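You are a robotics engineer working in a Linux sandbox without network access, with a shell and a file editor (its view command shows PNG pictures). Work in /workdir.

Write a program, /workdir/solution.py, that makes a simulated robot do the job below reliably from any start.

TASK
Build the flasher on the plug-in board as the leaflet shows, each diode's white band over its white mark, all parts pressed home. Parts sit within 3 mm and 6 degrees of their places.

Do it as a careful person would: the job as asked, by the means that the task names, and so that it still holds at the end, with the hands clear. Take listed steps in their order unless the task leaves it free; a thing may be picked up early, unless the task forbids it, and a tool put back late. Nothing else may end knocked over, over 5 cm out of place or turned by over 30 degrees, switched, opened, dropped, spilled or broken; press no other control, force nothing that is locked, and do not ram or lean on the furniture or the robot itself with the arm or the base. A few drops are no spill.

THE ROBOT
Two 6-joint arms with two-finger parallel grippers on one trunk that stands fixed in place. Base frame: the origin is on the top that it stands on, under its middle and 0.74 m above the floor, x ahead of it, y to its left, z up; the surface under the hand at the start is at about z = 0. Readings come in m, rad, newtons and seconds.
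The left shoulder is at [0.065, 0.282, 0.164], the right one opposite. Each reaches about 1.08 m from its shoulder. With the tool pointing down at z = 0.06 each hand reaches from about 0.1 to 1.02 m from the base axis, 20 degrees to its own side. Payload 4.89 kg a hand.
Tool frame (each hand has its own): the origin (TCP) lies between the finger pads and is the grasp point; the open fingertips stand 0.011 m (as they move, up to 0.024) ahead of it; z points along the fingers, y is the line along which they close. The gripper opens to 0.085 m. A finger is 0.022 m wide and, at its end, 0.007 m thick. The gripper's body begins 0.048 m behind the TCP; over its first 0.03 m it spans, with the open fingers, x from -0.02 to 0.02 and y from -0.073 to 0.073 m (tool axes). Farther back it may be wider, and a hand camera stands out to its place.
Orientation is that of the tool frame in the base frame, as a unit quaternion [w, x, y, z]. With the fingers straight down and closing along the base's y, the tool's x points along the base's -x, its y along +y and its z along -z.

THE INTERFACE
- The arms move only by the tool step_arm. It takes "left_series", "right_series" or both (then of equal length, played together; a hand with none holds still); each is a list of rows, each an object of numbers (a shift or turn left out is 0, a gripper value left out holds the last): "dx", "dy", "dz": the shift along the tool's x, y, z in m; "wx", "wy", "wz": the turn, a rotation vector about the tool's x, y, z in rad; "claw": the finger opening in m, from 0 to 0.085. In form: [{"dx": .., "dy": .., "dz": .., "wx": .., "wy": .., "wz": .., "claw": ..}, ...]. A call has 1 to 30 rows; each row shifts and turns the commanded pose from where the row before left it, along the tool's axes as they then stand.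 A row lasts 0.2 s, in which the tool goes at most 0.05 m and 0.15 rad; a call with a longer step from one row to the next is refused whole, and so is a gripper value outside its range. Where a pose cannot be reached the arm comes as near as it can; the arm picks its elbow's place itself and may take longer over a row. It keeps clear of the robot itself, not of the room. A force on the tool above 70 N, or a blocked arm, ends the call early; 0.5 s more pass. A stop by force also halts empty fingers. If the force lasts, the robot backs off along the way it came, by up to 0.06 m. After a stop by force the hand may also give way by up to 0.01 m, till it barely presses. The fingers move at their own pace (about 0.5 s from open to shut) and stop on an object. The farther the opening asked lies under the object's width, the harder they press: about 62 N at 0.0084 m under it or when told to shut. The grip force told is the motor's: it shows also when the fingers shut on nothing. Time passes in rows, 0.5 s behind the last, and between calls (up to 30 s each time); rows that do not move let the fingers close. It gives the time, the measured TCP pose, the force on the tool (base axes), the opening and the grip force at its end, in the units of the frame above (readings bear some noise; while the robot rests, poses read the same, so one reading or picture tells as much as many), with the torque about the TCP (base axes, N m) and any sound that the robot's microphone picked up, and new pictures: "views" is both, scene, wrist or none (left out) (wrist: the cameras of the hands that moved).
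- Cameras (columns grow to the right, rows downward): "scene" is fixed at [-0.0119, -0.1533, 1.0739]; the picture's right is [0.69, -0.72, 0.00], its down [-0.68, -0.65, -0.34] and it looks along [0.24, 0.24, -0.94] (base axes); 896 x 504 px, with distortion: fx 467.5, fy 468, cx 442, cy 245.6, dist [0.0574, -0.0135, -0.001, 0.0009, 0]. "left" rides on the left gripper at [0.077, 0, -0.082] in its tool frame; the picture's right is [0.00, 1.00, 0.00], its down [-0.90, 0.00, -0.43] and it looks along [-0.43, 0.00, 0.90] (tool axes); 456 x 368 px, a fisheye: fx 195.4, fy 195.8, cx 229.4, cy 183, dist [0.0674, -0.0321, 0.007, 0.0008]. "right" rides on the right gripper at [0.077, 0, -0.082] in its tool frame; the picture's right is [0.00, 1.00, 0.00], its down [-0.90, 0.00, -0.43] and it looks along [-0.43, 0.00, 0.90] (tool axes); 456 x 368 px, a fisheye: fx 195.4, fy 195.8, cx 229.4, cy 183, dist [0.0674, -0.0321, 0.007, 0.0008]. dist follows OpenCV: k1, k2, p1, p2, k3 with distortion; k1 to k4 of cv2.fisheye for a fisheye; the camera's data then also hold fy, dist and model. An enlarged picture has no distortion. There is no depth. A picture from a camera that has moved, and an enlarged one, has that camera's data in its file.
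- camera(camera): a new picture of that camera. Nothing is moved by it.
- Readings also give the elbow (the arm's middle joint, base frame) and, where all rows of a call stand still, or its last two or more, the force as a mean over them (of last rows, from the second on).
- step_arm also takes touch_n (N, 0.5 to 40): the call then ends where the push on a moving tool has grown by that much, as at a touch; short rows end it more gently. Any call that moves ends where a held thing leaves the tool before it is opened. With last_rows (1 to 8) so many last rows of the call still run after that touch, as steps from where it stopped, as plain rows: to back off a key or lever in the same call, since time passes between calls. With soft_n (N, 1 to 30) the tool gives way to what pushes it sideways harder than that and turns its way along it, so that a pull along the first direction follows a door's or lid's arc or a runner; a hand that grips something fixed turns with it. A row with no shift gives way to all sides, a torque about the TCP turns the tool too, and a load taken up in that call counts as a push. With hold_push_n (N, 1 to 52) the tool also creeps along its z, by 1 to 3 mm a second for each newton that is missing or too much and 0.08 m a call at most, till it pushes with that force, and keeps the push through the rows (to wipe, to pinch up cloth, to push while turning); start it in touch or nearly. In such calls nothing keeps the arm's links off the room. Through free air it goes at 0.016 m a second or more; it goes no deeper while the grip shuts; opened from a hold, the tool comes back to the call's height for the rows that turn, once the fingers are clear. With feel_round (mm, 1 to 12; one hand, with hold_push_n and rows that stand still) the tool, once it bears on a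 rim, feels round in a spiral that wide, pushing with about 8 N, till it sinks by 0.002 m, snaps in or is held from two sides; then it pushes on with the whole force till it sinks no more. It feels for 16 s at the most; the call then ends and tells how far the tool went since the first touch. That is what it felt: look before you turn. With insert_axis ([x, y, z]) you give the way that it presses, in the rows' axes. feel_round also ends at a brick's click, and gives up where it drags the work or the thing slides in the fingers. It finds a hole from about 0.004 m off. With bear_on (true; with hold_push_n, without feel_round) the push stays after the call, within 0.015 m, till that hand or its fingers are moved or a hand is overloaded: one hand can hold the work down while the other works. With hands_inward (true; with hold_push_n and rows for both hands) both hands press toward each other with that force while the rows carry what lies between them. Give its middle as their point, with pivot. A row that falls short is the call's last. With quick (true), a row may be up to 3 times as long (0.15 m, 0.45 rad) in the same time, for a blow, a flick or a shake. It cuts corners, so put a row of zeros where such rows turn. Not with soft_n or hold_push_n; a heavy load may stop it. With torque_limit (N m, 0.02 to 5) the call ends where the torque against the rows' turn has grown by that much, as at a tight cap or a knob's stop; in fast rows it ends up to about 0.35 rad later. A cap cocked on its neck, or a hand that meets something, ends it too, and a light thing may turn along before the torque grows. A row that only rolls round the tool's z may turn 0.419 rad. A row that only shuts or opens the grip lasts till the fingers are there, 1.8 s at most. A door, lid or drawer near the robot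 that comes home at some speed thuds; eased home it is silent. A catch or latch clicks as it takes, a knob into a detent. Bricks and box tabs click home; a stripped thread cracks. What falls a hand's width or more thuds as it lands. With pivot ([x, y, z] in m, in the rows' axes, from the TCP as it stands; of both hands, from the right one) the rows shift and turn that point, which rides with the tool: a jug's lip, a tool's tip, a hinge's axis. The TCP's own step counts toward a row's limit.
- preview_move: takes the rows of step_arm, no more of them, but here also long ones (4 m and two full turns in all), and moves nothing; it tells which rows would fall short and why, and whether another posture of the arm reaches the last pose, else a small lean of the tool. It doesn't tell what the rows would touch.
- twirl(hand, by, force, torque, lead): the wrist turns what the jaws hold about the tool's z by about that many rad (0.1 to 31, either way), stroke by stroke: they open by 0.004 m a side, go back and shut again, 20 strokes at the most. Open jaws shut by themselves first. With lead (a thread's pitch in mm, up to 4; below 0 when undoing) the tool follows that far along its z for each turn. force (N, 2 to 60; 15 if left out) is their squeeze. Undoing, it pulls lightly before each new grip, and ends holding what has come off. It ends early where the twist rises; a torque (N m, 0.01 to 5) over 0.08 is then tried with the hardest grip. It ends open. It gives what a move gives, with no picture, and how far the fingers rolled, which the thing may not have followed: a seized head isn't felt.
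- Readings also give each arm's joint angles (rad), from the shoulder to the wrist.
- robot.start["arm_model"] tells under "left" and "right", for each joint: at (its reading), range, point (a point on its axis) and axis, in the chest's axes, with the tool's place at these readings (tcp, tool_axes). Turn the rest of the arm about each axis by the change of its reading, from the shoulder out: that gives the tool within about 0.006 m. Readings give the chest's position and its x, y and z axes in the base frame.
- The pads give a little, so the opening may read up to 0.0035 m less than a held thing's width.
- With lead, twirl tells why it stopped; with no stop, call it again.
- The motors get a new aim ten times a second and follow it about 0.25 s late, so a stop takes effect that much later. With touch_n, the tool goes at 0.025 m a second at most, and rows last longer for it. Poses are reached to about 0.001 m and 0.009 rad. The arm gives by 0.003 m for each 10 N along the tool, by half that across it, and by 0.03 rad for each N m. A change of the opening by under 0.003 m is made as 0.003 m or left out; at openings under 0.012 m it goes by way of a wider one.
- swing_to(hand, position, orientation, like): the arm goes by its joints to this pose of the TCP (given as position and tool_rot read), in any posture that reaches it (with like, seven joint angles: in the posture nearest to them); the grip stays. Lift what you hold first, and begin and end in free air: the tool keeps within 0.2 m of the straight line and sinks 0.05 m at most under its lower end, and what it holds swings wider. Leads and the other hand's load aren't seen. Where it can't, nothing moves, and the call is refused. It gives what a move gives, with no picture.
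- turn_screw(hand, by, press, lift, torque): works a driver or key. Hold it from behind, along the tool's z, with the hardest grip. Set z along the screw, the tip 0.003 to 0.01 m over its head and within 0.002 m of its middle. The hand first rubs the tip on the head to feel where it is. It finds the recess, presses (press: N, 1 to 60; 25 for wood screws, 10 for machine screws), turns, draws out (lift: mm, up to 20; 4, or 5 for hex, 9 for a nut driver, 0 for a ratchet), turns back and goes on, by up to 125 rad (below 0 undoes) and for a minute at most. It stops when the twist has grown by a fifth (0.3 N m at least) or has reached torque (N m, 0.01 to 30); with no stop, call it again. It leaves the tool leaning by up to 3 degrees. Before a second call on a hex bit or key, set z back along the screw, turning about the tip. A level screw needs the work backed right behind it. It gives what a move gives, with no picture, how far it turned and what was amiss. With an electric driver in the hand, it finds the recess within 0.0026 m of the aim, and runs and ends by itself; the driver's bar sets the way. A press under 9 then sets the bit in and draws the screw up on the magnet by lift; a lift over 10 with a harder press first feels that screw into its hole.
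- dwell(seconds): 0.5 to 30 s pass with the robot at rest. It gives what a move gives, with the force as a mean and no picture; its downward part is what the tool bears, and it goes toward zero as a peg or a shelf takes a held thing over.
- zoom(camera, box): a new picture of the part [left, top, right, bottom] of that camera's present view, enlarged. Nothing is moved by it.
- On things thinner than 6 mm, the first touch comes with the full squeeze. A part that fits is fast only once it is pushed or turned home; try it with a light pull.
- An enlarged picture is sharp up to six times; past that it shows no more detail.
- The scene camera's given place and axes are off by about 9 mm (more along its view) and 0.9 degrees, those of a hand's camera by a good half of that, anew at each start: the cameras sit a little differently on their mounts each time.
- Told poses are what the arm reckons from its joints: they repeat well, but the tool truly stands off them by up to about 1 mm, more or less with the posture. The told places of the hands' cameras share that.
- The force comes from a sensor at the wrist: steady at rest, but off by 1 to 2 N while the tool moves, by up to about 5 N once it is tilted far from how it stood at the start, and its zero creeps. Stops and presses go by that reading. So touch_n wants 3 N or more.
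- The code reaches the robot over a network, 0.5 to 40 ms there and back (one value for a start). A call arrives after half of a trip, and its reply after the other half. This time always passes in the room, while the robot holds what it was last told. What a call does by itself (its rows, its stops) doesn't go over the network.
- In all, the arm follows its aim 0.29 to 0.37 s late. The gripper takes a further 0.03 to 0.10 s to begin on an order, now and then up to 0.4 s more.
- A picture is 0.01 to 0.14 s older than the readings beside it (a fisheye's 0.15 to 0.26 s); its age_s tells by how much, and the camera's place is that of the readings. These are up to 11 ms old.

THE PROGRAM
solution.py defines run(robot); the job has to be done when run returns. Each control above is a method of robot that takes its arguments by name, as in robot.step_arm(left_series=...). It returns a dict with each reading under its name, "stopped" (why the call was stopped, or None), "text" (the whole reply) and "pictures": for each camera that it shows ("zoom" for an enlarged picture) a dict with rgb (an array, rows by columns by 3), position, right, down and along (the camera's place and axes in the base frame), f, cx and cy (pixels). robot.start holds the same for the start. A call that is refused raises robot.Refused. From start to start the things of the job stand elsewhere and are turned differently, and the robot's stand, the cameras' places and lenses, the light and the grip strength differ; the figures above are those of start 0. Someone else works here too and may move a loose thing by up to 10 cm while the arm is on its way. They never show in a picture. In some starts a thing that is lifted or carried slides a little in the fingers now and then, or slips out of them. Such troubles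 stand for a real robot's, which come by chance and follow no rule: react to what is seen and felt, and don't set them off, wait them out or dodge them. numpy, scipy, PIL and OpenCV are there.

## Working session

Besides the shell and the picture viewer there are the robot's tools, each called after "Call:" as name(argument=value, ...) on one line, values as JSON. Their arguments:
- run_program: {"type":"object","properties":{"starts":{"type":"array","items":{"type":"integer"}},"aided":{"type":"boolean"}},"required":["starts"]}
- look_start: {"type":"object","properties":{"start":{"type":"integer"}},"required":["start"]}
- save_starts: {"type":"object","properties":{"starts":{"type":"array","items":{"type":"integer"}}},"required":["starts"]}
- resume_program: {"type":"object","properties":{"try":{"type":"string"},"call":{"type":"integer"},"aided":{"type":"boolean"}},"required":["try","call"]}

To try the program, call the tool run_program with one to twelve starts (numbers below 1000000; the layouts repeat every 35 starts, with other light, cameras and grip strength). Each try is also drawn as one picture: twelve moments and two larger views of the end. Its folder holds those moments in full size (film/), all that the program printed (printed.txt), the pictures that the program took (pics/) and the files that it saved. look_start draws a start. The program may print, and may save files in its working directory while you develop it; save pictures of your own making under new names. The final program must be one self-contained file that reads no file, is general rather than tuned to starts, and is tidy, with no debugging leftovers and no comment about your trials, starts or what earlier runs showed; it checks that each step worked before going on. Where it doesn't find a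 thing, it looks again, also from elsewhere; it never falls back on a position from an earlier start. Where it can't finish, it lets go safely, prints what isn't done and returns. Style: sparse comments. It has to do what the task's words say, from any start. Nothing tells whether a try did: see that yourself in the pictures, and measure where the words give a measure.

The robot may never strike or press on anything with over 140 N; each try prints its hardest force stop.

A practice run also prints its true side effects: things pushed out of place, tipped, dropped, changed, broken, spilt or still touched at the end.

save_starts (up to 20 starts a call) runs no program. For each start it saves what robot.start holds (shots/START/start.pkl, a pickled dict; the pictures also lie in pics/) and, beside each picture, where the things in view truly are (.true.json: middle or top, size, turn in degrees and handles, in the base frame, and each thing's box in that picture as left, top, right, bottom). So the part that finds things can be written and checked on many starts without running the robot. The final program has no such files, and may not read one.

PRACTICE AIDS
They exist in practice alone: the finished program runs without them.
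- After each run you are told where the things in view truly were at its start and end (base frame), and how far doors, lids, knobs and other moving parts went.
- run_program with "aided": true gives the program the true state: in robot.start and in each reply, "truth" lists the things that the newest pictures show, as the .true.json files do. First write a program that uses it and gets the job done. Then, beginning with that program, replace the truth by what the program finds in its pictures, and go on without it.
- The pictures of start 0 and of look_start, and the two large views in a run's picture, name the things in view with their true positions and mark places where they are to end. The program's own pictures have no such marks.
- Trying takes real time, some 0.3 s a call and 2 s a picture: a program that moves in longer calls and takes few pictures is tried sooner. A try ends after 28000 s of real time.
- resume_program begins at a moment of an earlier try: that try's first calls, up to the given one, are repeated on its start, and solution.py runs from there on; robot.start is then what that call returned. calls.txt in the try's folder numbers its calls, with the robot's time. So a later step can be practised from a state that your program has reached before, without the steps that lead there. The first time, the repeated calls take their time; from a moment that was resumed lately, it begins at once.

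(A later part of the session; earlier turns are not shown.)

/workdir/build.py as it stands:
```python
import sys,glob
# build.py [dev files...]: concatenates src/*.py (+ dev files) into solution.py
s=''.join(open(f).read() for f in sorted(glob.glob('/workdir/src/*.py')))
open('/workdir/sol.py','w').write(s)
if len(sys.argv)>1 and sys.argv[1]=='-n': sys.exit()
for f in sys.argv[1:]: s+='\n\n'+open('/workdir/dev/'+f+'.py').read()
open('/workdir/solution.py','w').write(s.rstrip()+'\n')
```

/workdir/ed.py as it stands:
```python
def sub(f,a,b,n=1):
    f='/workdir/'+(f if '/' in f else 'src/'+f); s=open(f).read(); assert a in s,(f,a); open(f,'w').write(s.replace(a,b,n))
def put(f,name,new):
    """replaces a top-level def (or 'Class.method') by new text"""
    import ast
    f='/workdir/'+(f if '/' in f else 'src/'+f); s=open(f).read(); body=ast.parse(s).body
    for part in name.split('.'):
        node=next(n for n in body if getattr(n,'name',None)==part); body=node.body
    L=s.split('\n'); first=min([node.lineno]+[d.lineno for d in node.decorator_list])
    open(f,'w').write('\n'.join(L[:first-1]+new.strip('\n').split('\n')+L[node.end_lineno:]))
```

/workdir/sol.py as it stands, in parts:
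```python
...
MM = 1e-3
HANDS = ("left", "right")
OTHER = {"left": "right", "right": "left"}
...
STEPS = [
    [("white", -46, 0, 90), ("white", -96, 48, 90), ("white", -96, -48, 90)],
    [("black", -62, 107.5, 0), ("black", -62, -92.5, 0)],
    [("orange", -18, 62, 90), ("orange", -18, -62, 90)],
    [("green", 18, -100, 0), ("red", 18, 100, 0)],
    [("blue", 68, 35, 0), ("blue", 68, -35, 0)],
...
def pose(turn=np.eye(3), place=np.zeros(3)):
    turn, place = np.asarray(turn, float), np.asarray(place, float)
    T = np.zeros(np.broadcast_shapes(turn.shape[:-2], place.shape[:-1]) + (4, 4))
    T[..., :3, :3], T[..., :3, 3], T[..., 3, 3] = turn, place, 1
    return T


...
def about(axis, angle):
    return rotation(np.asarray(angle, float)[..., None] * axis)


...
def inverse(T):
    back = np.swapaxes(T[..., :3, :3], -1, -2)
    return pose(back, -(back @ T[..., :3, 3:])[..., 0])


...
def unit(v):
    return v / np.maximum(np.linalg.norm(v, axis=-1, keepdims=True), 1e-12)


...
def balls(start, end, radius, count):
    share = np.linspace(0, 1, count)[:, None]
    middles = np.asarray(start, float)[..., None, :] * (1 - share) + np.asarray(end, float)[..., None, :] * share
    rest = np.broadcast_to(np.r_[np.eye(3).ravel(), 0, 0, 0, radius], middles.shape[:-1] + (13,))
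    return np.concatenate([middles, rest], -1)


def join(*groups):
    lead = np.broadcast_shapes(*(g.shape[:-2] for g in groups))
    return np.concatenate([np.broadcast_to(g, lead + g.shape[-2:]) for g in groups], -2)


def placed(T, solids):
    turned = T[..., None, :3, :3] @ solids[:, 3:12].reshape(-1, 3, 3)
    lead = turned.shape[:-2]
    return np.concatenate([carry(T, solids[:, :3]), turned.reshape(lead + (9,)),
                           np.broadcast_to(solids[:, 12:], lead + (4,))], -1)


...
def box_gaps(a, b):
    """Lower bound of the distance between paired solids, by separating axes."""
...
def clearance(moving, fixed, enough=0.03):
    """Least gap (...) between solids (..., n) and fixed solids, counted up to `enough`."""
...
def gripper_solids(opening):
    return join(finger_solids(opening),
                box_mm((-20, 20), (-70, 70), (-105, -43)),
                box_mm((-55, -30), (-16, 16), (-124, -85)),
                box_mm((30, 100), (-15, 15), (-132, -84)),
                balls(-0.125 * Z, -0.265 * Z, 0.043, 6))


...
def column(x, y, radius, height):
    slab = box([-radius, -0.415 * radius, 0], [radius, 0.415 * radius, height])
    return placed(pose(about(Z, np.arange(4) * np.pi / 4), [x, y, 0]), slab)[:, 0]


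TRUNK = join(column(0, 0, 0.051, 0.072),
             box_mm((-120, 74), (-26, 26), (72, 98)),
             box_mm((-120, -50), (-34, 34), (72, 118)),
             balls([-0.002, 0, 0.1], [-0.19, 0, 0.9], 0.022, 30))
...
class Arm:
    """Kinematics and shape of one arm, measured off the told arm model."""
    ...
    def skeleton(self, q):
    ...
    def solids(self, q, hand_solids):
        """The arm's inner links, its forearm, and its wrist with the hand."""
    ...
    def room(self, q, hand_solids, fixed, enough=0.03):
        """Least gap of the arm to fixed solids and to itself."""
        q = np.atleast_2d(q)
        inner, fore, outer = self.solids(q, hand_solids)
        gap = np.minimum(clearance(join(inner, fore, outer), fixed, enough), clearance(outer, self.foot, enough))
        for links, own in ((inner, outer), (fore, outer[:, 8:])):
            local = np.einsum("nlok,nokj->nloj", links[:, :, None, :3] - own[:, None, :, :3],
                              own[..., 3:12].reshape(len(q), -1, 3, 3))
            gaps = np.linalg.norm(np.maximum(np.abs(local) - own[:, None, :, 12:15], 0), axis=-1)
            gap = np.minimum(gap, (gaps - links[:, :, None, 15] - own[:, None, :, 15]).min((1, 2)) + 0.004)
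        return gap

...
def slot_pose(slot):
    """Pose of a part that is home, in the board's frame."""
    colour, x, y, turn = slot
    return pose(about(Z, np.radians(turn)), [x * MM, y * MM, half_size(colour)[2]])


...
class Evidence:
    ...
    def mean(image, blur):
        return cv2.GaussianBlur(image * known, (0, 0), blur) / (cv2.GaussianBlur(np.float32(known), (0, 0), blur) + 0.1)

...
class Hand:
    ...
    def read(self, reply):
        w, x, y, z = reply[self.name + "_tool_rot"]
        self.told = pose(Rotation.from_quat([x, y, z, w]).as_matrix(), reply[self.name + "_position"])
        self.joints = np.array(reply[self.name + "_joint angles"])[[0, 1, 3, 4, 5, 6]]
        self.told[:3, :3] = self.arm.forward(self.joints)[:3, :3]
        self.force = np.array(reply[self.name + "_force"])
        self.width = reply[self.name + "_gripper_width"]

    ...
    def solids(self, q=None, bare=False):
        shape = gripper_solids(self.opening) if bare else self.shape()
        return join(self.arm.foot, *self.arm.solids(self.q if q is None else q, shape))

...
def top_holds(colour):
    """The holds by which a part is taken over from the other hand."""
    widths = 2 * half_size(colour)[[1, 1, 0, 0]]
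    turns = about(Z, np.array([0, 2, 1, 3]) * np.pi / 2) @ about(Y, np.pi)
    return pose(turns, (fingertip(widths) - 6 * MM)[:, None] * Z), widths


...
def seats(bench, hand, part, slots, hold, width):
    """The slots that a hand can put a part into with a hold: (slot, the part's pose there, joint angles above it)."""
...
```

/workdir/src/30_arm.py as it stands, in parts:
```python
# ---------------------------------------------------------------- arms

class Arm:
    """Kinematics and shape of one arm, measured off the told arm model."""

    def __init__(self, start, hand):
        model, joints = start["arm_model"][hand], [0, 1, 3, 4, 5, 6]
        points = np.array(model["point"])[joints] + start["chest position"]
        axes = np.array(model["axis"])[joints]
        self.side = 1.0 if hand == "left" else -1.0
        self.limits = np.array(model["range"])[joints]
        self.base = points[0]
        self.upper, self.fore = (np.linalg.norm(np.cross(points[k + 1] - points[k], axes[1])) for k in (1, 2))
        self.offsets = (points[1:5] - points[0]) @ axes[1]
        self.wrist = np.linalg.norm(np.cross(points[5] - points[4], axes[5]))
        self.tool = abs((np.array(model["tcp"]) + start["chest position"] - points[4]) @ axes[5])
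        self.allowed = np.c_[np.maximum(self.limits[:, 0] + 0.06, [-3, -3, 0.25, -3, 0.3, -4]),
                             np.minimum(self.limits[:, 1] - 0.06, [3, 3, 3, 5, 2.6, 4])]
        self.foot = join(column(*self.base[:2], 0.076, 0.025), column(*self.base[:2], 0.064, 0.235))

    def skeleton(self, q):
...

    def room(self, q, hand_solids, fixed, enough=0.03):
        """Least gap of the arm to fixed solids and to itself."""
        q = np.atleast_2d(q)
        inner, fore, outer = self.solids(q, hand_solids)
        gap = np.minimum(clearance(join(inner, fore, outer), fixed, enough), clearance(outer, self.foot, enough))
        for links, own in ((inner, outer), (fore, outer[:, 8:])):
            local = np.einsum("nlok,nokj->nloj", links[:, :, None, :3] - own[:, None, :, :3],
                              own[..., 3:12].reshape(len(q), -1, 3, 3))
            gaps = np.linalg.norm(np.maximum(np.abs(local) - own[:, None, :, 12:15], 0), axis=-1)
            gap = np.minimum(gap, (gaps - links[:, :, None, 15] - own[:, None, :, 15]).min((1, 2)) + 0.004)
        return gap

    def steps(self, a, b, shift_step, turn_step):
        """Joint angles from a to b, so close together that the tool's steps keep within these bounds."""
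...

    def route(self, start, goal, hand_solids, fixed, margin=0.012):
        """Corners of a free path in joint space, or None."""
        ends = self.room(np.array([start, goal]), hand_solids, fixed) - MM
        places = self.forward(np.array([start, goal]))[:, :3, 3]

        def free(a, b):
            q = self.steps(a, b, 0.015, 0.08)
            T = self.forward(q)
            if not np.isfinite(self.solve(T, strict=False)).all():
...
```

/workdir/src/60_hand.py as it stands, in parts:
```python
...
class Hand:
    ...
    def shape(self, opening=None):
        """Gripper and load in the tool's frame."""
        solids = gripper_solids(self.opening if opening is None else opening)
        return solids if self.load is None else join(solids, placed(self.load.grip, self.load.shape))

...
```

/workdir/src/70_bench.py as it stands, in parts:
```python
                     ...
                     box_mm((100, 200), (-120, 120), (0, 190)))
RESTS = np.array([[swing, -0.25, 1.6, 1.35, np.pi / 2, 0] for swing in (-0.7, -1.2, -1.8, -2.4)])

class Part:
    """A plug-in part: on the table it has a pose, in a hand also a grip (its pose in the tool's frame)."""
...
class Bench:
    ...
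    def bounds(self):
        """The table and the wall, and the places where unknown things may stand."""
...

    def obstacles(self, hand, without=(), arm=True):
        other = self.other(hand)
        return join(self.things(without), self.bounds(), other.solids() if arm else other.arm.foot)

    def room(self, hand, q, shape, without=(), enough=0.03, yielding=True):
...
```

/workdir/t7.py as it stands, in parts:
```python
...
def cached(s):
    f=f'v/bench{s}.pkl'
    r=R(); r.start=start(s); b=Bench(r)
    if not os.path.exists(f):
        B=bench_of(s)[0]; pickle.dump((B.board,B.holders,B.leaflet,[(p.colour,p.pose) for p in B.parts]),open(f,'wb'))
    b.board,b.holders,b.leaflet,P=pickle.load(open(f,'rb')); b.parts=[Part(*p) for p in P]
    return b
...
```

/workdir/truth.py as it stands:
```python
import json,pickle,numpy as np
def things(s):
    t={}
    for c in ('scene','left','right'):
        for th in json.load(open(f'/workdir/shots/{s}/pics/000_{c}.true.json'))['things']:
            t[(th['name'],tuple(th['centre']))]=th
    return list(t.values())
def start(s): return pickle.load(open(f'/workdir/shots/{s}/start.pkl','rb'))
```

```bash
cd /workdir; cat > t9.py <<'EOF'
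import pickle,collections
from dv import *
np.set_printoptions(precision=0,suppress=True,linewidth=200)
st,rows,free=pickle.load(open('v/guard.pkl','rb'))
A={h:Arm(st,h) for h in HANDS}; G=gripper_solids(0.085)
names=['foot']*8+['sh']*3+['up']*8+['el']*4+['fore']*9+['w1']*5+['w2']*3+['fing']*6+['palm','back','cam']+['tool']*6
def sol_(h,q): return join(A[h].foot,*A[h].solids(q,G))
def pair(a,b):
    i,j=np.meshgrid(range(len(a)),range(len(b)),indexing='ij'); i=i.ravel(); j=j.ravel()
    g=np.maximum(box_gaps(a[i],b[j]),box_gaps(b[j],a[i])).reshape(len(a),len(b)); return g
R=collections.defaultdict(list)
for why,h,a,b,f,o,k in rows:
    if k<2: continue
    q=a+(b-a)*f; S=sol_(h,q)
    if 'other' in why:
        g=pair(S[8:],sol_(OTHER[h],o)); i,j=np.unravel_index(g.argmin(),g.shape); R['O',names[i+8],names[j]].append(g.min()*1e3)
    else:
        g=pair(S[32:],S[:23]); i,j=np.unravel_index(g.argmin(),g.shape); t=pair(S[11:],TRUNK); a_,b_=np.unravel_index(t.argmin(),t.shape)
        if t.min()<g.min(): R['T',names[a_+11],'trunk' if b_<6 else 'pole'].append(t.min()*1e3)
        else: R['S',names[i+32],names[j]].append(g.min()*1e3)
for k in sorted(R): 
    if len(R[k])>1 or max(R[k])>20: print(k,len(R[k]),np.percentile(R[k],[0,25,50,75,100]))
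EOF
python3 t9.py
```

```text
('O', 'back', 'cam') 4 [-36. -36. -31. -25. -25.]
('O', 'back', 'fing') 2 [-12. -11. -10.  -9.  -7.]
('O', 'back', 'palm') 5 [-40. -35. -21.  -4.   7.]
('O', 'back', 'sh') 1 [20. 20. 20. 20. 20.]
('O', 'back', 'tool') 6 [-5. -4. -3. -2. -1.]
('O', 'back', 'up') 2 [ 3.  6.  8. 10. 12.]
('O', 'back', 'w1') 5 [-7. -4.  1. 18. 18.]
('O', 'back', 'w2') 2 [-4. -3. -3. -3. -2.]
('O', 'cam', 'cam') 2 [-35. -30. -25. -20. -15.]
('O', 'cam', 'el') 4 [-7. -2.  3.  6.  8.]
('O', 'cam', 'fing') 4 [-26. -23. -21. -18. -11.]
('O', 'cam', 'foot') 2 [ 1.  4.  8. 11. 14.]
('O', 'cam', 'palm') 11 [-34. -25. -18.  -8.  16.]
('O', 'cam', 'sh') 2 [ 3.  6. 10. 13. 16.]
('O', 'cam', 'tool') 20 [-46. -19. -12.  -8.   5.]
('O', 'cam', 'up') 14 [-14.  -8.  10.  15.  20.]
('O', 'cam', 'w1') 4 [-20.   2.  11.  13.  14.]
('O', 'cam', 'w2') 2 [-9. -8. -6. -5. -4.]
('O', 'el', 'palm') 2 [-6. -3. -0.  2.  5.]
('O', 'el', 'tool') 8 [-5.  2.  6. 11. 34.]
('O', 'el', 'w2') 1 [29. 29. 29. 29. 29.]
('O', 'fing', 'cam') 5 [-23. -21. -18. -11.  -4.]
('O', 'fing', 'fore') 7 [14. 20. 23. 25. 26.]
('O', 'fing', 'palm') 4 [-34. -29. -26. -19.  -4.]
('O', 'fing', 'sh') 10 [ 6. 12. 14. 17. 30.]
('O', 'fing', 'tool') 14 [-35.  -8.  -6.  -3.   2.]
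('O', 'fing', 'up') 4 [-7. -5.  5. 17. 23.]
('O', 'fing', 'w1') 5 [-8.  0.  2. 15. 17.]
('O', 'fore', 'fing') 7 [-7. -4. -3.  9. 20.]
('O', 'fore', 'palm') 9 [-9. -6. -5.  1. 26.]
('O', 'palm', 'back') 5 [-34. -27. -16. -13. -10.]
('O', 'palm', 'cam') 6 [-52. -41. -27. -15. -11.]
('O', 'palm', 'el') 3 [ 2.  5.  8. 14. 20.]
('O', 'palm', 'fing') 10 [-39. -29. -20. -12.   5.]
('O', 'palm', 'fore') 2 [-5. -1.  4.  8. 13.]
('O', 'palm', 'palm') 15 [-60. -52. -45. -35.   9.]
('O', 'palm', 'sh') 5 [ 5.  7.  7. 12. 12.]
('O', 'palm', 'tool') 29 [-58. -14. -10.  -4.   4.]
('O', 'palm', 'up') 5 [-11.  -7.  -3.   9.  20.]
('O', 'palm', 'w1') 4 [-4. -3.  6. 16. 19.]
('O', 'palm', 'w2') 3 [-12.  -8.  -4.  -4.  -4.]
('O', 'tool', 'back') 24 [-54.  -9.  -4.  -2.   3.]
('O', 'tool', 'cam') 24 [-52. -18. -11.  -7.  13.]
('O', 'tool', 'el') 22 [-7.  7. 11. 19. 37.]
('O', 'tool', 'fing') 22 [-35. -17.  -7.  -1.   6.]
('O', 'tool', 'fore') 5 [-6. -6. -6. -5.  6.]
('O', 'tool', 'palm') 32 [-42. -23. -10.  -8.   4.]
('O', 'tool', 'tool') 64 [-68.  -6.  -3.  -1.   2.]
('O', 'tool', 'up') 12 [-6. -0.  9. 22. 33.]
('O', 'tool', 'w1') 14 [-9. -7.  5. 11. 21.]
('O', 'tool', 'w2') 31 [-12.  -9.  -7.  -4.  12.]
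('O', 'w1', 'back') 6 [ 6.  8. 10. 13. 16.]
('O', 'w1', 'fing') 6 [-5.  5. 10. 19. 22.]
('O', 'w1', 'fore') 2 [-7. -3.  1.  5.  9.]
('O', 'w1', 'palm') 2 [-14. -10.  -7.  -3.   1.]
('O', 'w1', 'tool') 6 [-9. -4.  2.  4.  9.]
('O', 'w1', 'w1') 3 [ 7.  9. 12. 15. 19.]
('O', 'w1', 'w2') 17 [-9.  1.  3.  6. 15.]
('O', 'w2', 'back') 7 [-8. -7. -6. -5. -1.]
('O', 'w2', 'cam') 6 [-22. -21. -17. -10.  -5.]
('O', 'w2', 'el') 3 [13. 14. 16. 18. 20.]
('O', 'w2', 'fing') 3 [-5. -4. -3. -2. -1.]
('O', 'w2', 'fore') 12 [-11.  -7.   3.  15.  20.]
('O', 'w2', 'palm') 6 [-14. -12.  -8.  -5.  -3.]
('O', 'w2', 'tool') 34 [-11.  -9.  -7.  -4.   8.]
('O', 'w2', 'up') 2 [ 8. 12. 16. 20. 24.]
('O', 'w2', 'w1') 10 [-4. -1.  9. 15. 23.]
('S', 'cam', 'foot') 2 [18. 19. 19. 20. 21.]
('S', 'cam', 'sh') 9 [ 2.  9. 11. 12. 13.]
('S', 'fing', 'foot') 20 [-3.  7. 13. 17. 32.]
('S', 'fing', 'sh') 42 [ 6. 15. 18. 21. 27.]
('S', 'fing', 'up') 7 [12. 16. 17. 20. 23.]
('S', 'palm', 'sh') 2 [ 6.  9. 13. 16. 19.]
('T', 'back', 'pole') 9 [-4. -2. -2. -1. -1.]
('T', 'cam', 'pole') 10 [-9. -8. -6. -4. -3.]
('T', 'el', 'pole') 6 [-10.  -5.   0.   5.  60.]
('T', 'fing', 'pole') 12 [-6. -3. -2. -1.  1.]
('T', 'fing', 'trunk') 5 [-21. -20. -14. -12.  -2.]
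('T', 'palm', 'pole') 14 [-11.  -8.  -6.  -3.   0.]
('T', 'palm', 'trunk') 7 [-45. -31. -17. -10.  -0.]
('T', 'tool', 'pole') 26 [-10.  -7.  -6.  -4.  -2.]
('T', 'w1', 'pole') 3 [-10.  -9.  -9.  -8.  -7.]
('T', 'w2', 'pole') 17 [-10. -10.  -9.  -7.  -2.]
```

```bash
cd /workdir; sed -i 's/q=a+(b-a)\*f;/q=b;/; s/if len(R\[k\])>1 or max(R\[k\])>20/if max(R[k])>3/' t9.py; cat >> t9.py <<'EOF'
for h,q,o in (('left',[-0.017,-0.705,2.765,2.063,1.58,-1.588],[0.468,0.763,1.377,0.899,0.562,1.838]),('left',[-1.44,0.019,1.738,1.122,1.401,0.836],[1.063,0.803,0.883,1.682,1.573,-0.508])):
    S=sol_(h,np.array(q)); g=pair(S[8:],sol_(OTHER[h],np.array(o))); i,j=np.unravel_index(g.argmin(),g.shape); print(names[i+8],names[j],g.min())
    g=pair(S[32:],S[:23]); i,j=np.unravel_index(g.argmin(),g.shape); print(names[i+32],names[j],g.min())
EOF
python3 t9.py
```

```text
('O', 'back', 'sh') 2 [-6. -1.  4.  9. 14.]
('O', 'back', 'w1') 5 [-15. -15. -13.   6.  10.]
('O', 'cam', 'foot') 2 [-3. -0.  3.  6.  8.]
('O', 'cam', 'sh') 2 [-16.  -8.   1.   9.  17.]
('O', 'cam', 'up') 13 [-33. -17.  -5.   7.  16.]
('O', 'cam', 'w1') 3 [-34. -14.   6.   7.   8.]
('O', 'el', 'tool') 8 [-10.  -2.   1.   7.  30.]
('O', 'el', 'w2') 1 [20. 20. 20. 20. 20.]
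('O', 'fing', 'fore') 4 [ 5.  9. 13. 16. 16.]
('O', 'fing', 'sh') 10 [-8.  1.  6. 11. 19.]
('O', 'fing', 'up') 7 [-11.  -5.   3.   9.  18.]
('O', 'fing', 'w1') 8 [-12. -10.  -5.   4.  20.]
('O', 'fore', 'fing') 5 [-17. -13. -10.  16.  21.]
('O', 'fore', 'palm') 11 [-24. -11.  -8.  -4.  22.]
('O', 'palm', 'el') 3 [-8. -6. -4.  6. 15.]
('O', 'palm', 'fore') 2 [-20. -10.  -0.  10.  19.]
('O', 'palm', 'up') 5 [-31. -21. -12.  12.  14.]
('O', 'palm', 'w1') 5 [-14.  -6.  -4.   8.  14.]
('O', 'tool', 'cam') 22 [-47. -25. -18. -13.   9.]
('O', 'tool', 'el') 22 [-12.  -6.   2.  14.  36.]
('O', 'tool', 'palm') 39 [-58. -27. -17. -13.   6.]
('O', 'tool', 'up') 12 [-12.  -7.   0.  15.  30.]
('O', 'tool', 'w1') 13 [-15.  -5.  -1.   0.  14.]
('O', 'up', 'tool') 2 [ 5.  9. 12. 16. 19.]
('O', 'w1', 'back') 6 [-7.  3.  4.  6. 10.]
('O', 'w1', 'fing') 6 [-7.  1.  5.  8. 10.]
('O', 'w1', 'fore') 1 [4. 4. 4. 4. 4.]
('O', 'w1', 'tool') 7 [-12. -10.  -1.   0.   5.]
('O', 'w1', 'w1') 5 [-7. -7. -4. -3.  7.]
('O', 'w2', 'el') 3 [ 0.  6. 12. 14. 15.]
('O', 'w2', 'fore') 13 [-28. -16.  -9.   9.  19.]
('O', 'w2', 'w1') 9 [-17.  -8.  -2.   3.  16.]
('S', 'cam', 'foot') 1 [19. 19. 19. 19. 19.]
('S', 'cam', 'sh') 9 [-8. -1.  1.  2.  9.]
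('S', 'fing', 'foot') 21 [-16.   4.  10.  13.  26.]
('S', 'fing', 'sh') 42 [-5.  6. 12. 15. 20.]
('S', 'fing', 'up') 6 [ 9. 12. 14. 16. 18.]
('S', 'palm', 'sh') 3 [-15.   1.  16.  19.  21.]
('S', 'w1', 'foot') 1 [8. 8. 8. 8. 8.]
('T', 'el', 'pole') 6 [-18. -11.  -3.   1.  53.]
palm fing 0.1456790573169178
w1 foot 0.02262903915834988
sh fing 0.012052920603914732
fing up 0.2298848465021308
```

```bash
cd /workdir; cat > t9.py <<'EOF'
import pickle,collections
from dv import *
np.set_printoptions(precision=0,suppress=True,linewidth=200)
st,rows,free=pickle.load(open('v/guard.pkl','rb'))
A={h:Arm(st,h) for h in HANDS}; G=gripper_solids(0.085)
def caps(h,q):
    a=A[h]; T,across,elbow,wrist,link=a.skeleton(q); w=-a.side*across; B=np.broadcast_to(a.base,elbow.shape)
    up=unit(elbow-B); fo=unit(wrist-elbow); z=T[...,:3,2]; W=wrist+0.134*w
    return dict(sh0=balls(B-0.1*Z,B+0.02*Z,.06,9),sh1=balls(B+.038*w,B+.158*w,.06,9),up=balls(B+.138*w,B+.138*w+.4*up,.05,25),
      el=balls(elbow+.027*w,elbow+.147*w,.055,9),fore=balls(elbow+.007*w+.01*fo,elbow+.007*w+.39*fo,.038,30),
      w1=balls(wrist-.013*w,wrist+.127*w,.04,12),w2=join(balls(W-.01*link,W+.11*link,.04,10),balls(W+.1*link-.02*z,W+.1*link+.08*z,.04,8)),
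      fing=placed(T,G[:6]),palm=placed(T,G[6:7]),cam=placed(T,G[7:9]),tool=placed(T,balls(-.125*Z,-.17*Z,.038,4)))
def gap(ba,so):
    loc=np.einsum("nlok,nokj->nloj",ba[:,:,None,:3]-so[:,None,:,:3],so[...,3:12].reshape(len(ba),-1,3,3))
    return (np.linalg.norm(np.maximum(np.abs(loc)-so[:,None,:,12:15],0),axis=-1)-ba[:,:,None,15]-so[:,None,:,15]).min((1,2))*1e3
L=['sh0','sh1','up','el','fore','w1','w2']; H=['fing','palm','cam','tool']
def table(items):
    out={}
    for h in HANDS:
        it=[i for i in items if i[0]==h]; a=caps(h,np.array([i[1] for i in it])); o=caps(OTHER[h],np.array([i[2] for i in it]))
        for l in L:
            for k in L+H:
                g=gap(a[l],o[k]); 
                if l=='sh0': g=g*0+999
                if k in H or L.index(k)>=L.index(l): out.setdefault(('O',l,k),[]).append(np.minimum(g,gap(o[l],a[k])))
        for l in ('sh0','sh1','up'):
            for k in ['w1','w2']+H: out.setdefault(('S',l,k),[]).append(gap(a[l],a[k]))
        for k in H: out.setdefault(('S','fore',k),[]).append(gap(a['fore'],a[k]))
    return {k:np.concatenate(v) for k,v in out.items()}
F=table(free[::3]); 
Bk=[(r[1],r[3],r[5]) for r in rows if r[6]>1]; B=table(Bk)
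keys=list(F); M=np.array([B[k] for k in keys]); 
for k in keys:
    if F[k].min()<60:
        own=B[k][(M.argmin(0)==keys.index(k))]; own=own[own<60]
        print(k,'free',np.sort(F[k])[:4],'blocked',len(own),np.sort(own)[-4:])
EOF
python3 t9.py
```

```text
('O', 'sh0', 'w2') free [57. 67. 81. 88.] blocked 0 []
('O', 'sh0', 'fing') free [16. 28. 36. 43.] blocked 1 [9.]
('O', 'sh0', 'palm') free [24. 41. 45. 57.] blocked 0 []
('O', 'sh0', 'cam') free [ 9. 28. 36. 48.] blocked 2 [1. 4.]
('O', 'sh0', 'tool') free [56. 60. 83. 90.] blocked 0 []
('O', 'sh1', 'w2') free [21. 43. 45. 45.] blocked 0 []
('O', 'sh1', 'fing') free [13. 14. 16. 21.] blocked 14 [18. 18. 20. 54.]
('O', 'sh1', 'palm') free [ 4.  7.  8. 11.] blocked 7 [-3.  1.  3. 21.]
('O', 'sh1', 'cam') free [18. 20. 29. 29.] blocked 6 [ 5. 14. 18. 21.]
('O', 'sh1', 'tool') free [22. 35. 41. 47.] blocked 0 []
('O', 'up', 'w1') free [40. 44. 49. 54.] blocked 0 []
('O', 'up', 'w2') free [ 6. 11. 12. 18.] blocked 19 [39. 39. 43. 45.]
('O', 'up', 'fing') free [-2.  1. 15. 23.] blocked 4 [-10.  -3.   9.  15.]
('O', 'up', 'palm') free [ 2. 12. 13. 15.] blocked 6 [-11.   5.  14.  16.]
('O', 'up', 'cam') free [-5. -3. -0.  8.] blocked 17 [15. 19. 29. 47.]
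('O', 'up', 'tool') free [36. 39. 41. 43.] blocked 0 []
('O', 'el', 'w1') free [37. 45. 50. 52.] blocked 0 []
('O', 'el', 'w2') free [ 9. 10. 13. 14.] blocked 32 [38. 39. 48. 54.]
('O', 'el', 'fing') free [28. 30. 30. 45.] blocked 0 []
('O', 'el', 'palm') free [18. 21. 22. 24.] blocked 4 [ 3.  8.  9. 28.]
('O', 'el', 'cam') free [13. 24. 25. 38.] blocked 4 [-7.  5.  9. 15.]
('O', 'el', 'tool') free [30. 30. 35. 36.] blocked 0 []
('O', 'fore', 'fore') free [31. 38. 45. 53.] blocked 0 []
('O', 'fore', 'w1') free [17. 23. 27. 27.] blocked 2 [14. 18.]
('O', 'fore', 'w2') free [-6.  8. 14. 14.] blocked 16 [23. 26. 31. 38.]
('O', 'fore', 'fing') free [ 1.  6.  7. 10.] blocked 9 [23. 24. 24. 27.]
('O', 'fore', 'palm') free [-1.  0.  2.  6.] blocked 13 [ 3.  8.  9. 28.]
('O', 'fore', 'cam') free [11. 23. 24. 25.] blocked 1 [1.]
('O', 'fore', 'tool') free [16. 29. 33. 35.] blocked 0 []
('O', 'w1', 'w1') free [17. 22. 25. 27.] blocked 0 []
('O', 'w1', 'w2') free [-1.  7.  7.  7.] blocked 52 [19. 21. 25. 35.]
('O', 'w1', 'fing') free [ 9.  9. 10. 10.] blocked 15 [16. 19. 25. 40.]
('O', 'w1', 'palm') free [-2.  0.  6.  6.] blocked 9 [10. 13. 20. 25.]
('O', 'w1', 'cam') free [-8.  4.  7.  7.] blocked 14 [13. 15. 16. 17.]
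('O', 'w1', 'tool') free [11. 15. 15. 16.] blocked 0 []
('O', 'w2', 'w2') free [-29. -14.  -9.  -9.] blocked 158 [13. 14. 14. 53.]
('O', 'w2', 'fing') free [-25. -23. -18. -16.] blocked 40 [ 5. 35. 48. 55.]
('O', 'w2', 'palm') free [-40. -40. -35. -34.] blocked 83 [ 5.  9. 10. 27.]
('O', 'w2', 'cam') free [-40. -40. -40. -34.] blocked 125 [32. 35. 54. 58.]
('O', 'w2', 'tool') free [-34. -34. -18. -18.] blocked 7 [-32. -23. -16.  -3.]
('S', 'sh0', 'w1') free [34. 40. 45. 46.] blocked 1 [26.]
('S', 'sh0', 'fing') free [19. 21. 22. 23.] blocked 11 [23. 23. 31. 36.]
('S', 'sh0', 'palm') free [22. 26. 30. 36.] blocked 0 []
('S', 'sh0', 'cam') free [23. 35. 35. 38.] blocked 0 []
('S', 'sh1', 'w1') free [51. 59. 61. 63.] blocked 0 []
('S', 'sh1', 'w2') free [43. 54. 56. 57.] blocked 0 []
('S', 'sh1', 'fing') free [ 5. 14. 17. 19.] blocked 50 [21. 22. 24. 26.]
('S', 'sh1', 'palm') free [ 5. 17. 22. 22.] blocked 4 [-16.   4.  21.  25.]
('S', 'sh1', 'cam') free [15. 16. 22. 23.] blocked 12 [ 8. 13. 20. 24.]
('S', 'up', 'w1') free [50. 57. 59. 61.] blocked 0 []
('S', 'up', 'w2') free [40. 49. 51. 52.] blocked 0 []
('S', 'up', 'fing') free [22. 26. 29. 29.] blocked 9 [22. 23. 25. 39.]
('S', 'up', 'palm') free [28. 39. 41. 42.] blocked 0 []
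('S', 'up', 'cam') free [26. 35. 36. 36.] blocked 0 []
('S', 'fore', 'palm') free [33. 33. 35. 36.] blocked 7 [53. 54. 58. 59.]
('S', 'fore', 'cam') free [2. 2. 4. 6.] blocked 8 [37. 52. 52. 52.]
('S', 'fore', 'tool') free [49. 50. 51. 51.] blocked 0 []
```

```bash
cd /workdir; cat truth.py t7.py; python3 - <<'EOF'
from truth import *
import numpy as np
for s in range(35):
    T=things(s); H=[t for t in T if 'holder' in t['name']]; L=[t for t in T if 'leaflet' in t['name']]
    print(s,[(np.round(np.array(h['middle'][:2])*1e3).astype(int).tolist(),round(h['turn_degrees'] if 'turn_degrees' in h else h.get('turn',0))) for h in H], end=' | ' if s%2==0 else '\n')
print(H[0])
EOF
```

```text
import json,pickle,numpy as np
def things(s):
    t={}
    for c in ('scene','left','right'):
        for th in json.load(open(f'/workdir/shots/{s}/pics/000_{c}.true.json'))['things']:
            t[(th['name'],tuple(th['centre']))]=th
    return list(t.values())
def start(s): return pickle.load(open(f'/workdir/shots/{s}/start.pkl','rb'))
from t5 import *
import os,copy
def cached(s):
    f=f'v/bench{s}.pkl'
    r=R(); r.start=start(s); b=Bench(r)
    if not os.path.exists(f):
        B=bench_of(s)[0]; pickle.dump((B.board,B.holders,B.leaflet,[(p.colour,p.pose) for p in B.parts]),open(f,'wb'))
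    b.board,b.holders,b.leaflet,P=pickle.load(open(f,'rb')); b.parts=[Part(*p) for p in P]
    return b
def desc(k):
    if k is None: return 'NONE'
    w=k.part.pose@k.hold
    return f"{k.part.colour[:3]}:{k.hand.name[0]}{'r' if k.width is None else 'xyz'[np.abs(k.hold[:3,1]).argmax()]}{k.cost:.1f}"+(f"/{np.degrees(np.arccos(-w[2,2])):.0f}d" if w[2,2]>-.99 else '')
if __name__=='__main__':
  for s in map(int,sys.argv[1:] or SURV):
    b=cached(s); out=[]; t=time.time()
    for step in STEPS:
        slots=list(step)
        while slots:
            ps=[p for p in b.parts if p.slot is None and p.colour in [x[0] for x in slots]]
            ks=[plan_pick(b,p,slots) for p in ps]
            k=min(filter(None,ks),key=lambda k:k.cost,default=None)
            out.append(desc(k) if k else ps[0].colour+' NONE')
            p=k.part if k else ps[0]
            sl=[x for x in slots if x[0]==p.colour]
            if k:
                ok=[x[0] for H,w in zip(*top_holds(p.colour)) for x in seats(b,b.other(k.hand),p,slots,H,w)]
                sl=ok or sl
            p.slot=sl[0]; slots.remove(sl[0]); p.pose=b.board@slot_pose(sl[0])
    print(s,f'{time.time()-t:.0f}s',' '.join(out))Traceback (most recent call last):
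  File "<stdin>", line 5, in <module>
KeyError: 'middle'
```

```bash
cd /workdir; python3 - <<'EOF'
from truth import *
import numpy as np
print([t for t in things(0) if 'holder' in t['name']][0])
for s in range(35):
    T=things(s); H=[t for t in T if 'holder' in t['name']]
    k=[k for k in H[0] if 'turn' in k or 'yaw' in k][0]
    print(s,[(np.round(np.array(h['centre'][:2])*1e3).astype(int).tolist(),round(h[k])) for h in H], end=' | ' if s%2==0 else '\n')
EOF
```

```text
{'name': 'parts holder', 'centre': [0.23, 0.24, 0.01], 'size': [0.118, 0.236, 0.02], 'yaw': -90.0, 'tilt': 0, 'foot_top_z': [0.0, 0.02], 'box': [336, -34, 448, 84]}
0 [([230, 240], -90), ([230, -260], -90)] | 1 [([320, 213], -95), ([357, -318], -90)]
2 [([334, -212], -90), ([330, 290], -90)] | 3 [([280, -260], -90)]
4 [([330, 90], -90)] | 5 [([330, 240], -90), ([330, -260], -90)]
6 [([330, 290], -90), ([330, -210], -90)] | 7 [([330, -310], -90)]
8 [([330, 290], -90), ([330, -210], -90)] | 9 [([323, 295], -93), ([330, -210], -90)]
10 [([330, -310], -90)] | 11 [([330, -260], -90), ([330, 240], -90)]
12 [([330, 190], -90)] | 13 [([330, 290], -90), ([330, -210], -90)]
14 [([337, -204], -91), ([330, 290], -90)] | 15 [([280, 240], -90), ([280, -260], -90)]
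16 [([330, -160], -90), ([330, 340], -90)] | 17 [([330, -210], -90), ([330, 290], -90)]
18 [([330, 190], -90), ([315, -309], -88)] | 19 [([330, -210], -90), ([330, 290], -90)]
20 [([230, 240], -90)] | 21 [([330, 240], -90), ([330, -260], -90)]Traceback (most recent call last):
  File "<stdin>", line 6, in <module>
IndexError: list index out of range
```

```bash
cd /workdir; python3 - <<'EOF'
from truth import *
import numpy as np
for s in range(22,35):
    T=things(s); H=[t for t in T if 'holder' in t['name'] or 'leaflet' in t['name']]
    print(s,[(h['name'][-4:],np.round(np.array(h['centre'][:2])*1e3).astype(int).tolist()) for h in H], end=' | ' if s%2==1 else '\n')
for s in (3,7,10,12,20): print(s,[(np.round(np.array(h['centre'][:2])*1e3).astype(int).tolist()) for h in things(s) if 'leaflet' in h['name']],end=' ')
EOF
```

```text
22 [('flet', [642, 23])]
23 [('flet', [585, -62]), ('lder', [280, 190])] | 24 [('flet', [652, 10]), ('lder', [330, 290]), ('lder', [330, -210])]
25 [('flet', [632, 88]), ('lder', [330, -210])] | 26 [('flet', [644, 38]), ('lder', [330, -210]), ('lder', [342, 278])]
27 [('flet', [632, 1]), ('lder', [330, 290]), ('lder', [330, -210])] | 28 [('flet', [581, -24]), ('lder', [280, 240]), ('lder', [280, -260])]
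29 [('flet', [646, -91]), ('lder', [330, -310]), ('lder', [330, 190])] | 30 [('flet', [642, -32]), ('lder', [330, 240]), ('lder', [330, -260])]
31 [('flet', [656, -41]), ('lder', [330, 240]), ('lder', [330, -260])] | 32 [('flet', [628, -177]), ('lder', [330, 140]), ('lder', [312, -380])]
33 [('flet', [639, -15]), ('lder', [330, 190]), ('lder', [330, -310])] | 34 [('flet', [632, 15]), ('lder', [330, 190]), ('lder', [323, -325])]
3 [[583, -31]] 7 [[660, -116]] 10 [[643, -143]] 12 [[583, -184]] 20 [[527, -100]] 
```

```bash
cd /workdir
python3 - <<'EOF'
from ed import *
sub('30_arm.py','''# ---------------------------------------------------------------- arms
''','''# ---------------------------------------------------------------- arms

GUARD = 0.024  # the robot refuses to bring its links closer than this to a hand

''')
sub('30_arm.py','''        self.foot = join(column(*self.base[:2], 0.076, 0.025), column(*self.base[:2], 0.064, 0.235))
''','''        self.stand = join(column(*self.base[:2], 0.076, 0.025), column(*self.base[:2], 0.064, 0.235))
        self.foot = join(self.stand, balls(self.base - 0.1 * Z, self.base + 0.02 * Z, 0.062 + GUARD, 5))
''')
put('30_arm.py','Arm.solids','''    def solids(self, q, hand_solids, guard=GUARD):
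        """The arm's inner links, its forearm, and its wrist with the hand."""
        T, across, elbow, wrist, link = self.skeleton(q)
        inward = -self.side * across
        inner = join(balls(self.base + 0.08 * inward, self.base + 0.158 * inward, 0.062 + guard, 3),
                     balls(self.base + 0.138 * inward, elbow + 0.138 * inward, 0.056 + guard, 8),
                     balls(elbow + 0.15 * inward, elbow + 0.01 * inward, 0.066 + guard, 4))
        fore = balls(elbow + 0.007 * inward, wrist + 0.007 * inward, 0.044 + guard, 9)
        outer = join(balls(wrist - 0.015 * inward, wrist + 0.134 * inward, 0.046 + 0.75 * guard, 5),
                     balls(wrist + 0.134 * inward - 0.02 * link, wrist + 0.134 * inward + 0.05 * link, 0.046, 3),
                     placed(T, hand_solids))
        return inner, fore, outer
''')
put('30_arm.py','Arm.room','''    def room(self, q, hand_solids, fixed, enough=0.03):
        """Least gap of the arm to fixed solids and to itself."""
        q = np.atleast_2d(q)
        inner, fore, outer = self.solids(q, hand_solids)
        gap = np.minimum(clearance(join(inner, fore, outer), fixed, enough), clearance(outer[:, 5:], self.foot, enough))
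        gap = np.minimum(gap, clearance(outer[:, :5], self.foot, enough - 0.016) + 0.016)
        for links, own, slack in ((inner, outer[:, 5:], 0), (inner, outer[:, :5], 0.016), (fore, outer[:, 8:], GUARD)):
            local = np.einsum("nlok,nokj->nloj", links[:, :, None, :3] - own[:, None, :, :3],
                              own[..., 3:12].reshape(len(q), -1, 3, 3))
            gaps = np.linalg.norm(np.maximum(np.abs(local) - own[:, None, :, 12:15], 0), axis=-1)
            gap = np.minimum(gap, (gaps - links[:, :, None, 15] - own[:, None, :, 15]).min((1, 2)) + slack)
        return gap
''')
EOF
python3 build.py -n; cat > t10.py <<'EOF'
import pickle
from dv import *
np.set_printoptions(precision=0,suppress=True,linewidth=200)
st,rows,free=pickle.load(open('v/guard.pkl','rb'))
A={h:Arm(st,h) for h in HANDS}; G=gripper_solids(0.085)
def room(h,q,o): return A[h].room(q,G,join(TRUNK,A[OTHER[h]].foot,*A[OTHER[h]].solids(np.array(o),G)),0.05)[0]*1e3
print(np.sort([room(r[1],r[3],r[5]) for r in rows if r[6]>1])[-25:])
g=np.array([room(*f) for f in free[::20]]); print((g<0).mean(),(g<12).mean())
print(room('left',[-0.017,-0.705,2.765,2.063,1.58,-1.588],[0.468,0.763,1.377,0.899,0.562,1.838]),room('left',[-1.44,0.019,1.738,1.122,1.401,0.836],[1.063,0.803,0.883,1.682,1.573,-0.508]))
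print(A['left'].limits.round(2).tolist())
EOF
python3 t10.py
```

```text
[-3. -3. -3. -3. -3. -3. -2. -2. -2. -2. -1. -1. -1. -1. -0. -0.  0.  0.  2.  2.  5.  6.  6. 10. 12.]
0.06233183856502242 0.11434977578475336
3.5573384709812195 -15.422641184203083
[[-2.97, 2.97], [-1.66, 1.95], [0.03, 2.86], [-1.15, 4.76], [-2.97, 2.97], [-3.05, 3.05]]
```

```bash
cd /workdir; python3 - <<'EOF'
from ed import *
put('30_arm.py','Arm.room','''    def room(self, q, hand_solids, fixed, enough=0.03):
        """Least gap of the arm to fixed solids and to itself."""
        q = np.atleast_2d(q)
        inner, fore, outer = self.solids(q, hand_solids)
        gap = np.minimum(clearance(join(inner, fore, outer), fixed, enough), clearance(outer, self.foot, enough))
        for links, own, slack in ((inner, outer, 0), (fore, outer[:, 8:], GUARD)):
            local = np.einsum("nlok,nokj->nloj", links[:, :, None, :3] - own[:, None, :, :3],
                              own[..., 3:12].reshape(len(q), -1, 3, 3))
            gaps = np.linalg.norm(np.maximum(np.abs(local) - own[:, None, :, 12:15], 0), axis=-1)
            gap = np.minimum(gap, (gaps - links[:, :, None, 15] - own[:, None, :, 15]).min((1, 2)) + slack)
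        return gap
''')
sub('30_arm.py','0.046 + 0.75 * guard','0.046 + guard / 2')
put('60_hand.py','Hand.solids','''    def solids(self, q=None):
        """The room that the arm's moving links, the gripper and its load need."""
        return join(*self.arm.solids(self.q if q is None else q, self.shape()))

    def body(self, q=None):
        """The arm as it hides things from a camera."""
        return join(self.arm.stand, *self.arm.solids(self.q if q is None else q, gripper_solids(self.opening), 0))
''')
EOF
grep -n "solids(bare=True)\|solids(q, bare\|\.foot\|other.solids(\|hand.solids(" src/*.py
```

```text
src/30_arm.py:23:        self.foot = join(self.stand, balls(self.base - 0.1 * Z, self.base + 0.02 * Z, 0.062 + GUARD, 5))
src/30_arm.py:82:        gap = np.minimum(clearance(join(inner, fore, outer), fixed, enough), clearance(outer, self.foot, enough))
src/70_bench.py:74:        return join(self.things(without), self.bounds(), other.solids() if arm else other.arm.foot)
src/70_bench.py:82:        return np.minimum(gaps, np.max([clearance(solids, other.solids(rest), enough) for rest in RESTS], 0))
src/70_bench.py:99:        room = np.array([clearance(hand.solids(q)[len(hand.arm.foot):], solids, 0.06) for q in RESTS])
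src/70_bench.py:113:            seen[seen] = first_hit(camera[:3, 3], points[seen] - camera[:3, 3], join(hand.solids(q, bare=True), blockers)) > 1
src/70_bench.py:119:            view.robot = join(*(hand.solids(bare=True) for hand in self.hands))
src/70_bench.py:127:        blockers = join(blockers, other.arm.foot if other.load is None else other.solids(bare=True))
src/70_bench.py:135:            self.clear_of(other, join(balls(points.mean(0), cameras[k, :3, 3], 0.04, 6), hand.solids(q[k])))
src/70_bench.py:143:        if hand.load is None and clearance(hand.solids()[len(hand.arm.foot):], solids) < 0.02:
src/75_survey.py:68:        blockers = join(TRUNK, other.solids())
src/75_survey.py:82:            gain = worth(eyes[best], bench.sight(hand, hand.q, spots, join(TRUNK, other.solids())))
src/85_work.py:215:    loose, chosen = join(TRUNK, *(other.solids() for other in bench.parts if other is not part)), []
```

```bash
cd /workdir; python3 - <<'EOF'
from ed import *
put('30_arm.py','Arm.room','''    def room(self, q, hand_solids, obstacles, enough=0.03):
        """Least gap of the arm to itself and to its obstacles: the things round it and the other arm."""
        q, (things, rival) = np.atleast_2d(q), obstacles
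        inner, fore, outer = self.solids(q, hand_solids)
        gap = np.min([clearance(join(*self.solids(q, hand_solids, 0)), things, enough),
                      clearance(join(inner, fore, outer), rival, enough), clearance(outer, self.foot, enough)], 0)
        for links, own, slack in ((inner, outer, 0), (fore, outer[:, 8:], GUARD)):
            local = np.einsum("nlok,nokj->nloj", links[:, :, None, :3] - own[:, None, :, :3],
                              own[..., 3:12].reshape(len(q), -1, 3, 3))
            gaps = np.linalg.norm(np.maximum(np.abs(local) - own[:, None, :, 12:15], 0), axis=-1)
            gap = np.minimum(gap, (gaps - links[:, :, None, 15] - own[:, None, :, 15]).min((1, 2)) + slack)
        return gap
''')
s=open('src/30_arm.py').read()
s=s.replace('def route(self, start, goal, hand_solids, fixed, margin','def route(self, start, goal, hand_solids, obstacles, margin').replace('hand_solids, fixed','hand_solids, obstacles')
open('src/30_arm.py','w').write(s)
put('70_bench.py','Bench.obstacles','''    def obstacles(self, hand, without=(), arm=True):
        other = self.other(hand)
        return join(self.things(without), self.bounds()), join(other.arm.foot, other.solids()) if arm else other.arm.foot
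''')
s=open('src/70_bench.py').read()
s=s.replace('[len(hand.arm.foot):]','').replace('hand.solids(q, bare=True)','hand.body(q)').replace('hand.solids(bare=True)','hand.body()').replace('other.arm.foot if other.load is None else other.solids(bare=True)','other.arm.stand if other.load is None else other.body()')
s=s.replace('''RESTS = np.array([[swing, -0.25, 1.6, 1.35, np.pi / 2, 0] for swing in (-0.7, -1.2, -1.8, -2.4)])''','''RESTS = np.array([[swing, -0.25, 1.6, 1.35, np.pi / 2, 0] for swing in (-0.7, -1.2, -1.8, -2.4, -2.85)])''')
open('src/70_bench.py','w').write(s)
s=open('src/75_survey.py').read().replace('other.solids()','other.body()'); open('src/75_survey.py','w').write(s)
EOF
python3 build.py -n; sed -i 's/G,join(TRUNK,A\[OTHER\[h\]\].foot,\*A\[OTHER\[h\]\].solids(np.array(o),G)),0.05)/G,(TRUNK,join(A[OTHER[h]].foot,*A[OTHER[h]].solids(np.array(o),G))),0.05)/' t10.py; python3 t10.py
cat > t11.py <<'EOF'
from t7 import *
for x,y,a in ((330,340,0),(330,-340,0),(280,340,0),(330,240,0),(330,140,0),(230,-10,0),(230,90,0),(280,-60,0)):
    b=cached(4); B=pose(about(Z,np.radians(a)),[x*MM,y*MM,.022]); D=B@inverse(b.board); b.board=B; b.holders=[D@h for h in b.holders]; b.leaflet=D@b.leaflet; b.parts=[]
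    out=[]
    for step in STEPS:
        for sl in step:
            p=Part(sl[0],B@slot_pose(sl)); 
            out.append(''.join(h.name[0]+str(sum(bool(seats(b,h,p,[sl],H,w)) for H,w in zip(*top_holds(p.colour)))) for h in b.hands))
            p.slot=sl; b.parts.append(p)
    print(x,y,' '.join(out))
EOF
python3 t11.py; python3 t7.py
```

```text
[-3. -3. -3. -2. -2. -2. -2. -2. -2. -1. -1. -1. -1. -1. -0. -0.  0.  0.  2.  2.  5.  6.  6. 10. 12.]
0.05874439461883408 0.11031390134529148
-4.39975013401836 -15.422641184203083
[[-2.97, 2.97], [-1.66, 1.95], [0.03, 2.86], [-1.15, 4.76], [-2.97, 2.97], [-3.05, 3.05]]
330 340 l4r4 l0r4 l0r4 l0r4 l4r4 l4r4 l4r4 l4r4 l4r0 l4r4 l4r4 l2r0 l2r2
330 -340 l4r4 l4r0 l4r0 l4r4 l4r0 l4r4 l4r4 l0r4 l4r4 l4r4 l4r4 l2r2 l0r2
280 340 l0r4 l0r0 l0r4 l0r0 l4r4 l0r4 l4r4 l4r4 l4r4 l4r4 l4r4 l2r0 l2r2
330 240 l4r4 l0r4 l4r4 l0r4 l4r4 l4r4 l4r4 l4r4 l4r4 l4r4 l4r4 l2r2 l2r2
330 140 l4r4 l4r4 l4r4 l4r4 l4r4 l4r4 l4r4 l4r4 l4r4 l4r4 l4r4 l2r2 l2r2
230 -10 l4r4 l4r4 l4r4 l4r4 l4r4 l4r4 l4r4 l4r4 l4r4 l4r4 l4r4 l2r2 l2r2
230 90 l4r4 l4r4 l4r4 l4r4 l4r4 l4r4 l4r4 l4r4 l4r4 l4r4 l4r4 l2r2 l2r2
280 -60 l4r4 l4r4 l4r4 l4r4 l4r4 l4r4 l4r4 l4r4 l4r4 l4r4 l4r4 l2r2 l2r2
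4 4s whi:lx1.6 whi:lx1.7 whi:lx3.0/30d bla:lx1.6 bla:lx1.6 ora:lx1.6 ora:lx1.6 gre:rx1.6 red:rz4.7/15d blu:lx1.7 blu:lz3.0 bei:rz4.1 bei:lz4.9/45d
23 5s whi:rx1.6 whi:lx1.7 whi:lz2.3 bla:lx1.6 bla:rx5.4 ora:lx1.8 orange NONE red:lx1.7 gre:rx2.0 blu:lx1.8 blu:rx1.9 bei:lr5.1 bei:rr5.1
0 6s whi:rx1.6 whi:lx1.9 whi:rx2.4/15d bla:rx1.6 bla:rx1.7 ora:rx1.6 ora:lx2.1 red:rx1.9 gre:lz2.7 blu:rx1.7 blu:lx2.0/15d bei:ry0.8 bei:lx2.1
6 4s whi:lx2.0 whi:lx2.2/15d whi:lz2.6 bla:lx1.6 bla:rx2.1 ora:lx1.6 ora:rx1.6 red:rx2.0 gre:lx2.5/15d blu:rx1.6 blu:lx2.4 bei:lx1.6 bei:lx1.8
18 6s whi:lx1.6 whi:rx1.6 whi:rx2.2 bla:ry0.6 bla:rx1.8 ora:lx1.6 ora:rx2.7 gre:rx1.6 red:lx1.6 blu:lx1.8 blu:rx2.0 bei:rx1.6 bei:rx1.6
22 5s whi:rx1.7 whi:rx1.9 whi:rx2.6/21d bla:lx1.8 bla:lx1.9 ora:rx1.8 ora:ly3.8/45d gre:rx1.6 red:lx1.6 blu:lx1.6 blu:rz2.3 bei:lx1.9 bei:rx2.1
24 5s whi:lx2.1 whi:lr7.1 whi:lz2.6 bla:rx1.6 bla:lx4.1 ora:lx2.3/15d ora:lz2.3 gre:rx1.9 red:rx2.0 blu:lx1.6 blu:rx1.7 bei:rx1.6 bei:lx1.6
13 4s whi:rx1.6 whi:lx2.0/15d whi:rx2.1 bla:rz4.1 bla:lx4.9/12d ora:lx1.6 ora:rx1.6 red:lx2.0 gre:lx2.0 blu:rx1.6 blu:lx2.4/15d bei:rx1.6 bei:lx2.6
9 4s whi:lx1.6 whi:rx1.7 whi:rx2.0 bla:lx2.0 bla:lx3.4/10d ora:rx1.6 ora:lx2.5 gre:lx1.9 red:rx2.0 blu:lx1.6 blu:lz2.3 bei:lx1.6 bei:rx1.6
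31 6s whi:lx1.6 whi:lx1.7 whi:lx2.0 bla:rx1.6 bla:lx1.6 ora:rx1.6 ora:lz3.9 gre:lx1.9 red:lz2.3 blu:ry0.6 blu:lz2.3 bei:rx1.6 bei:rx1.9
```

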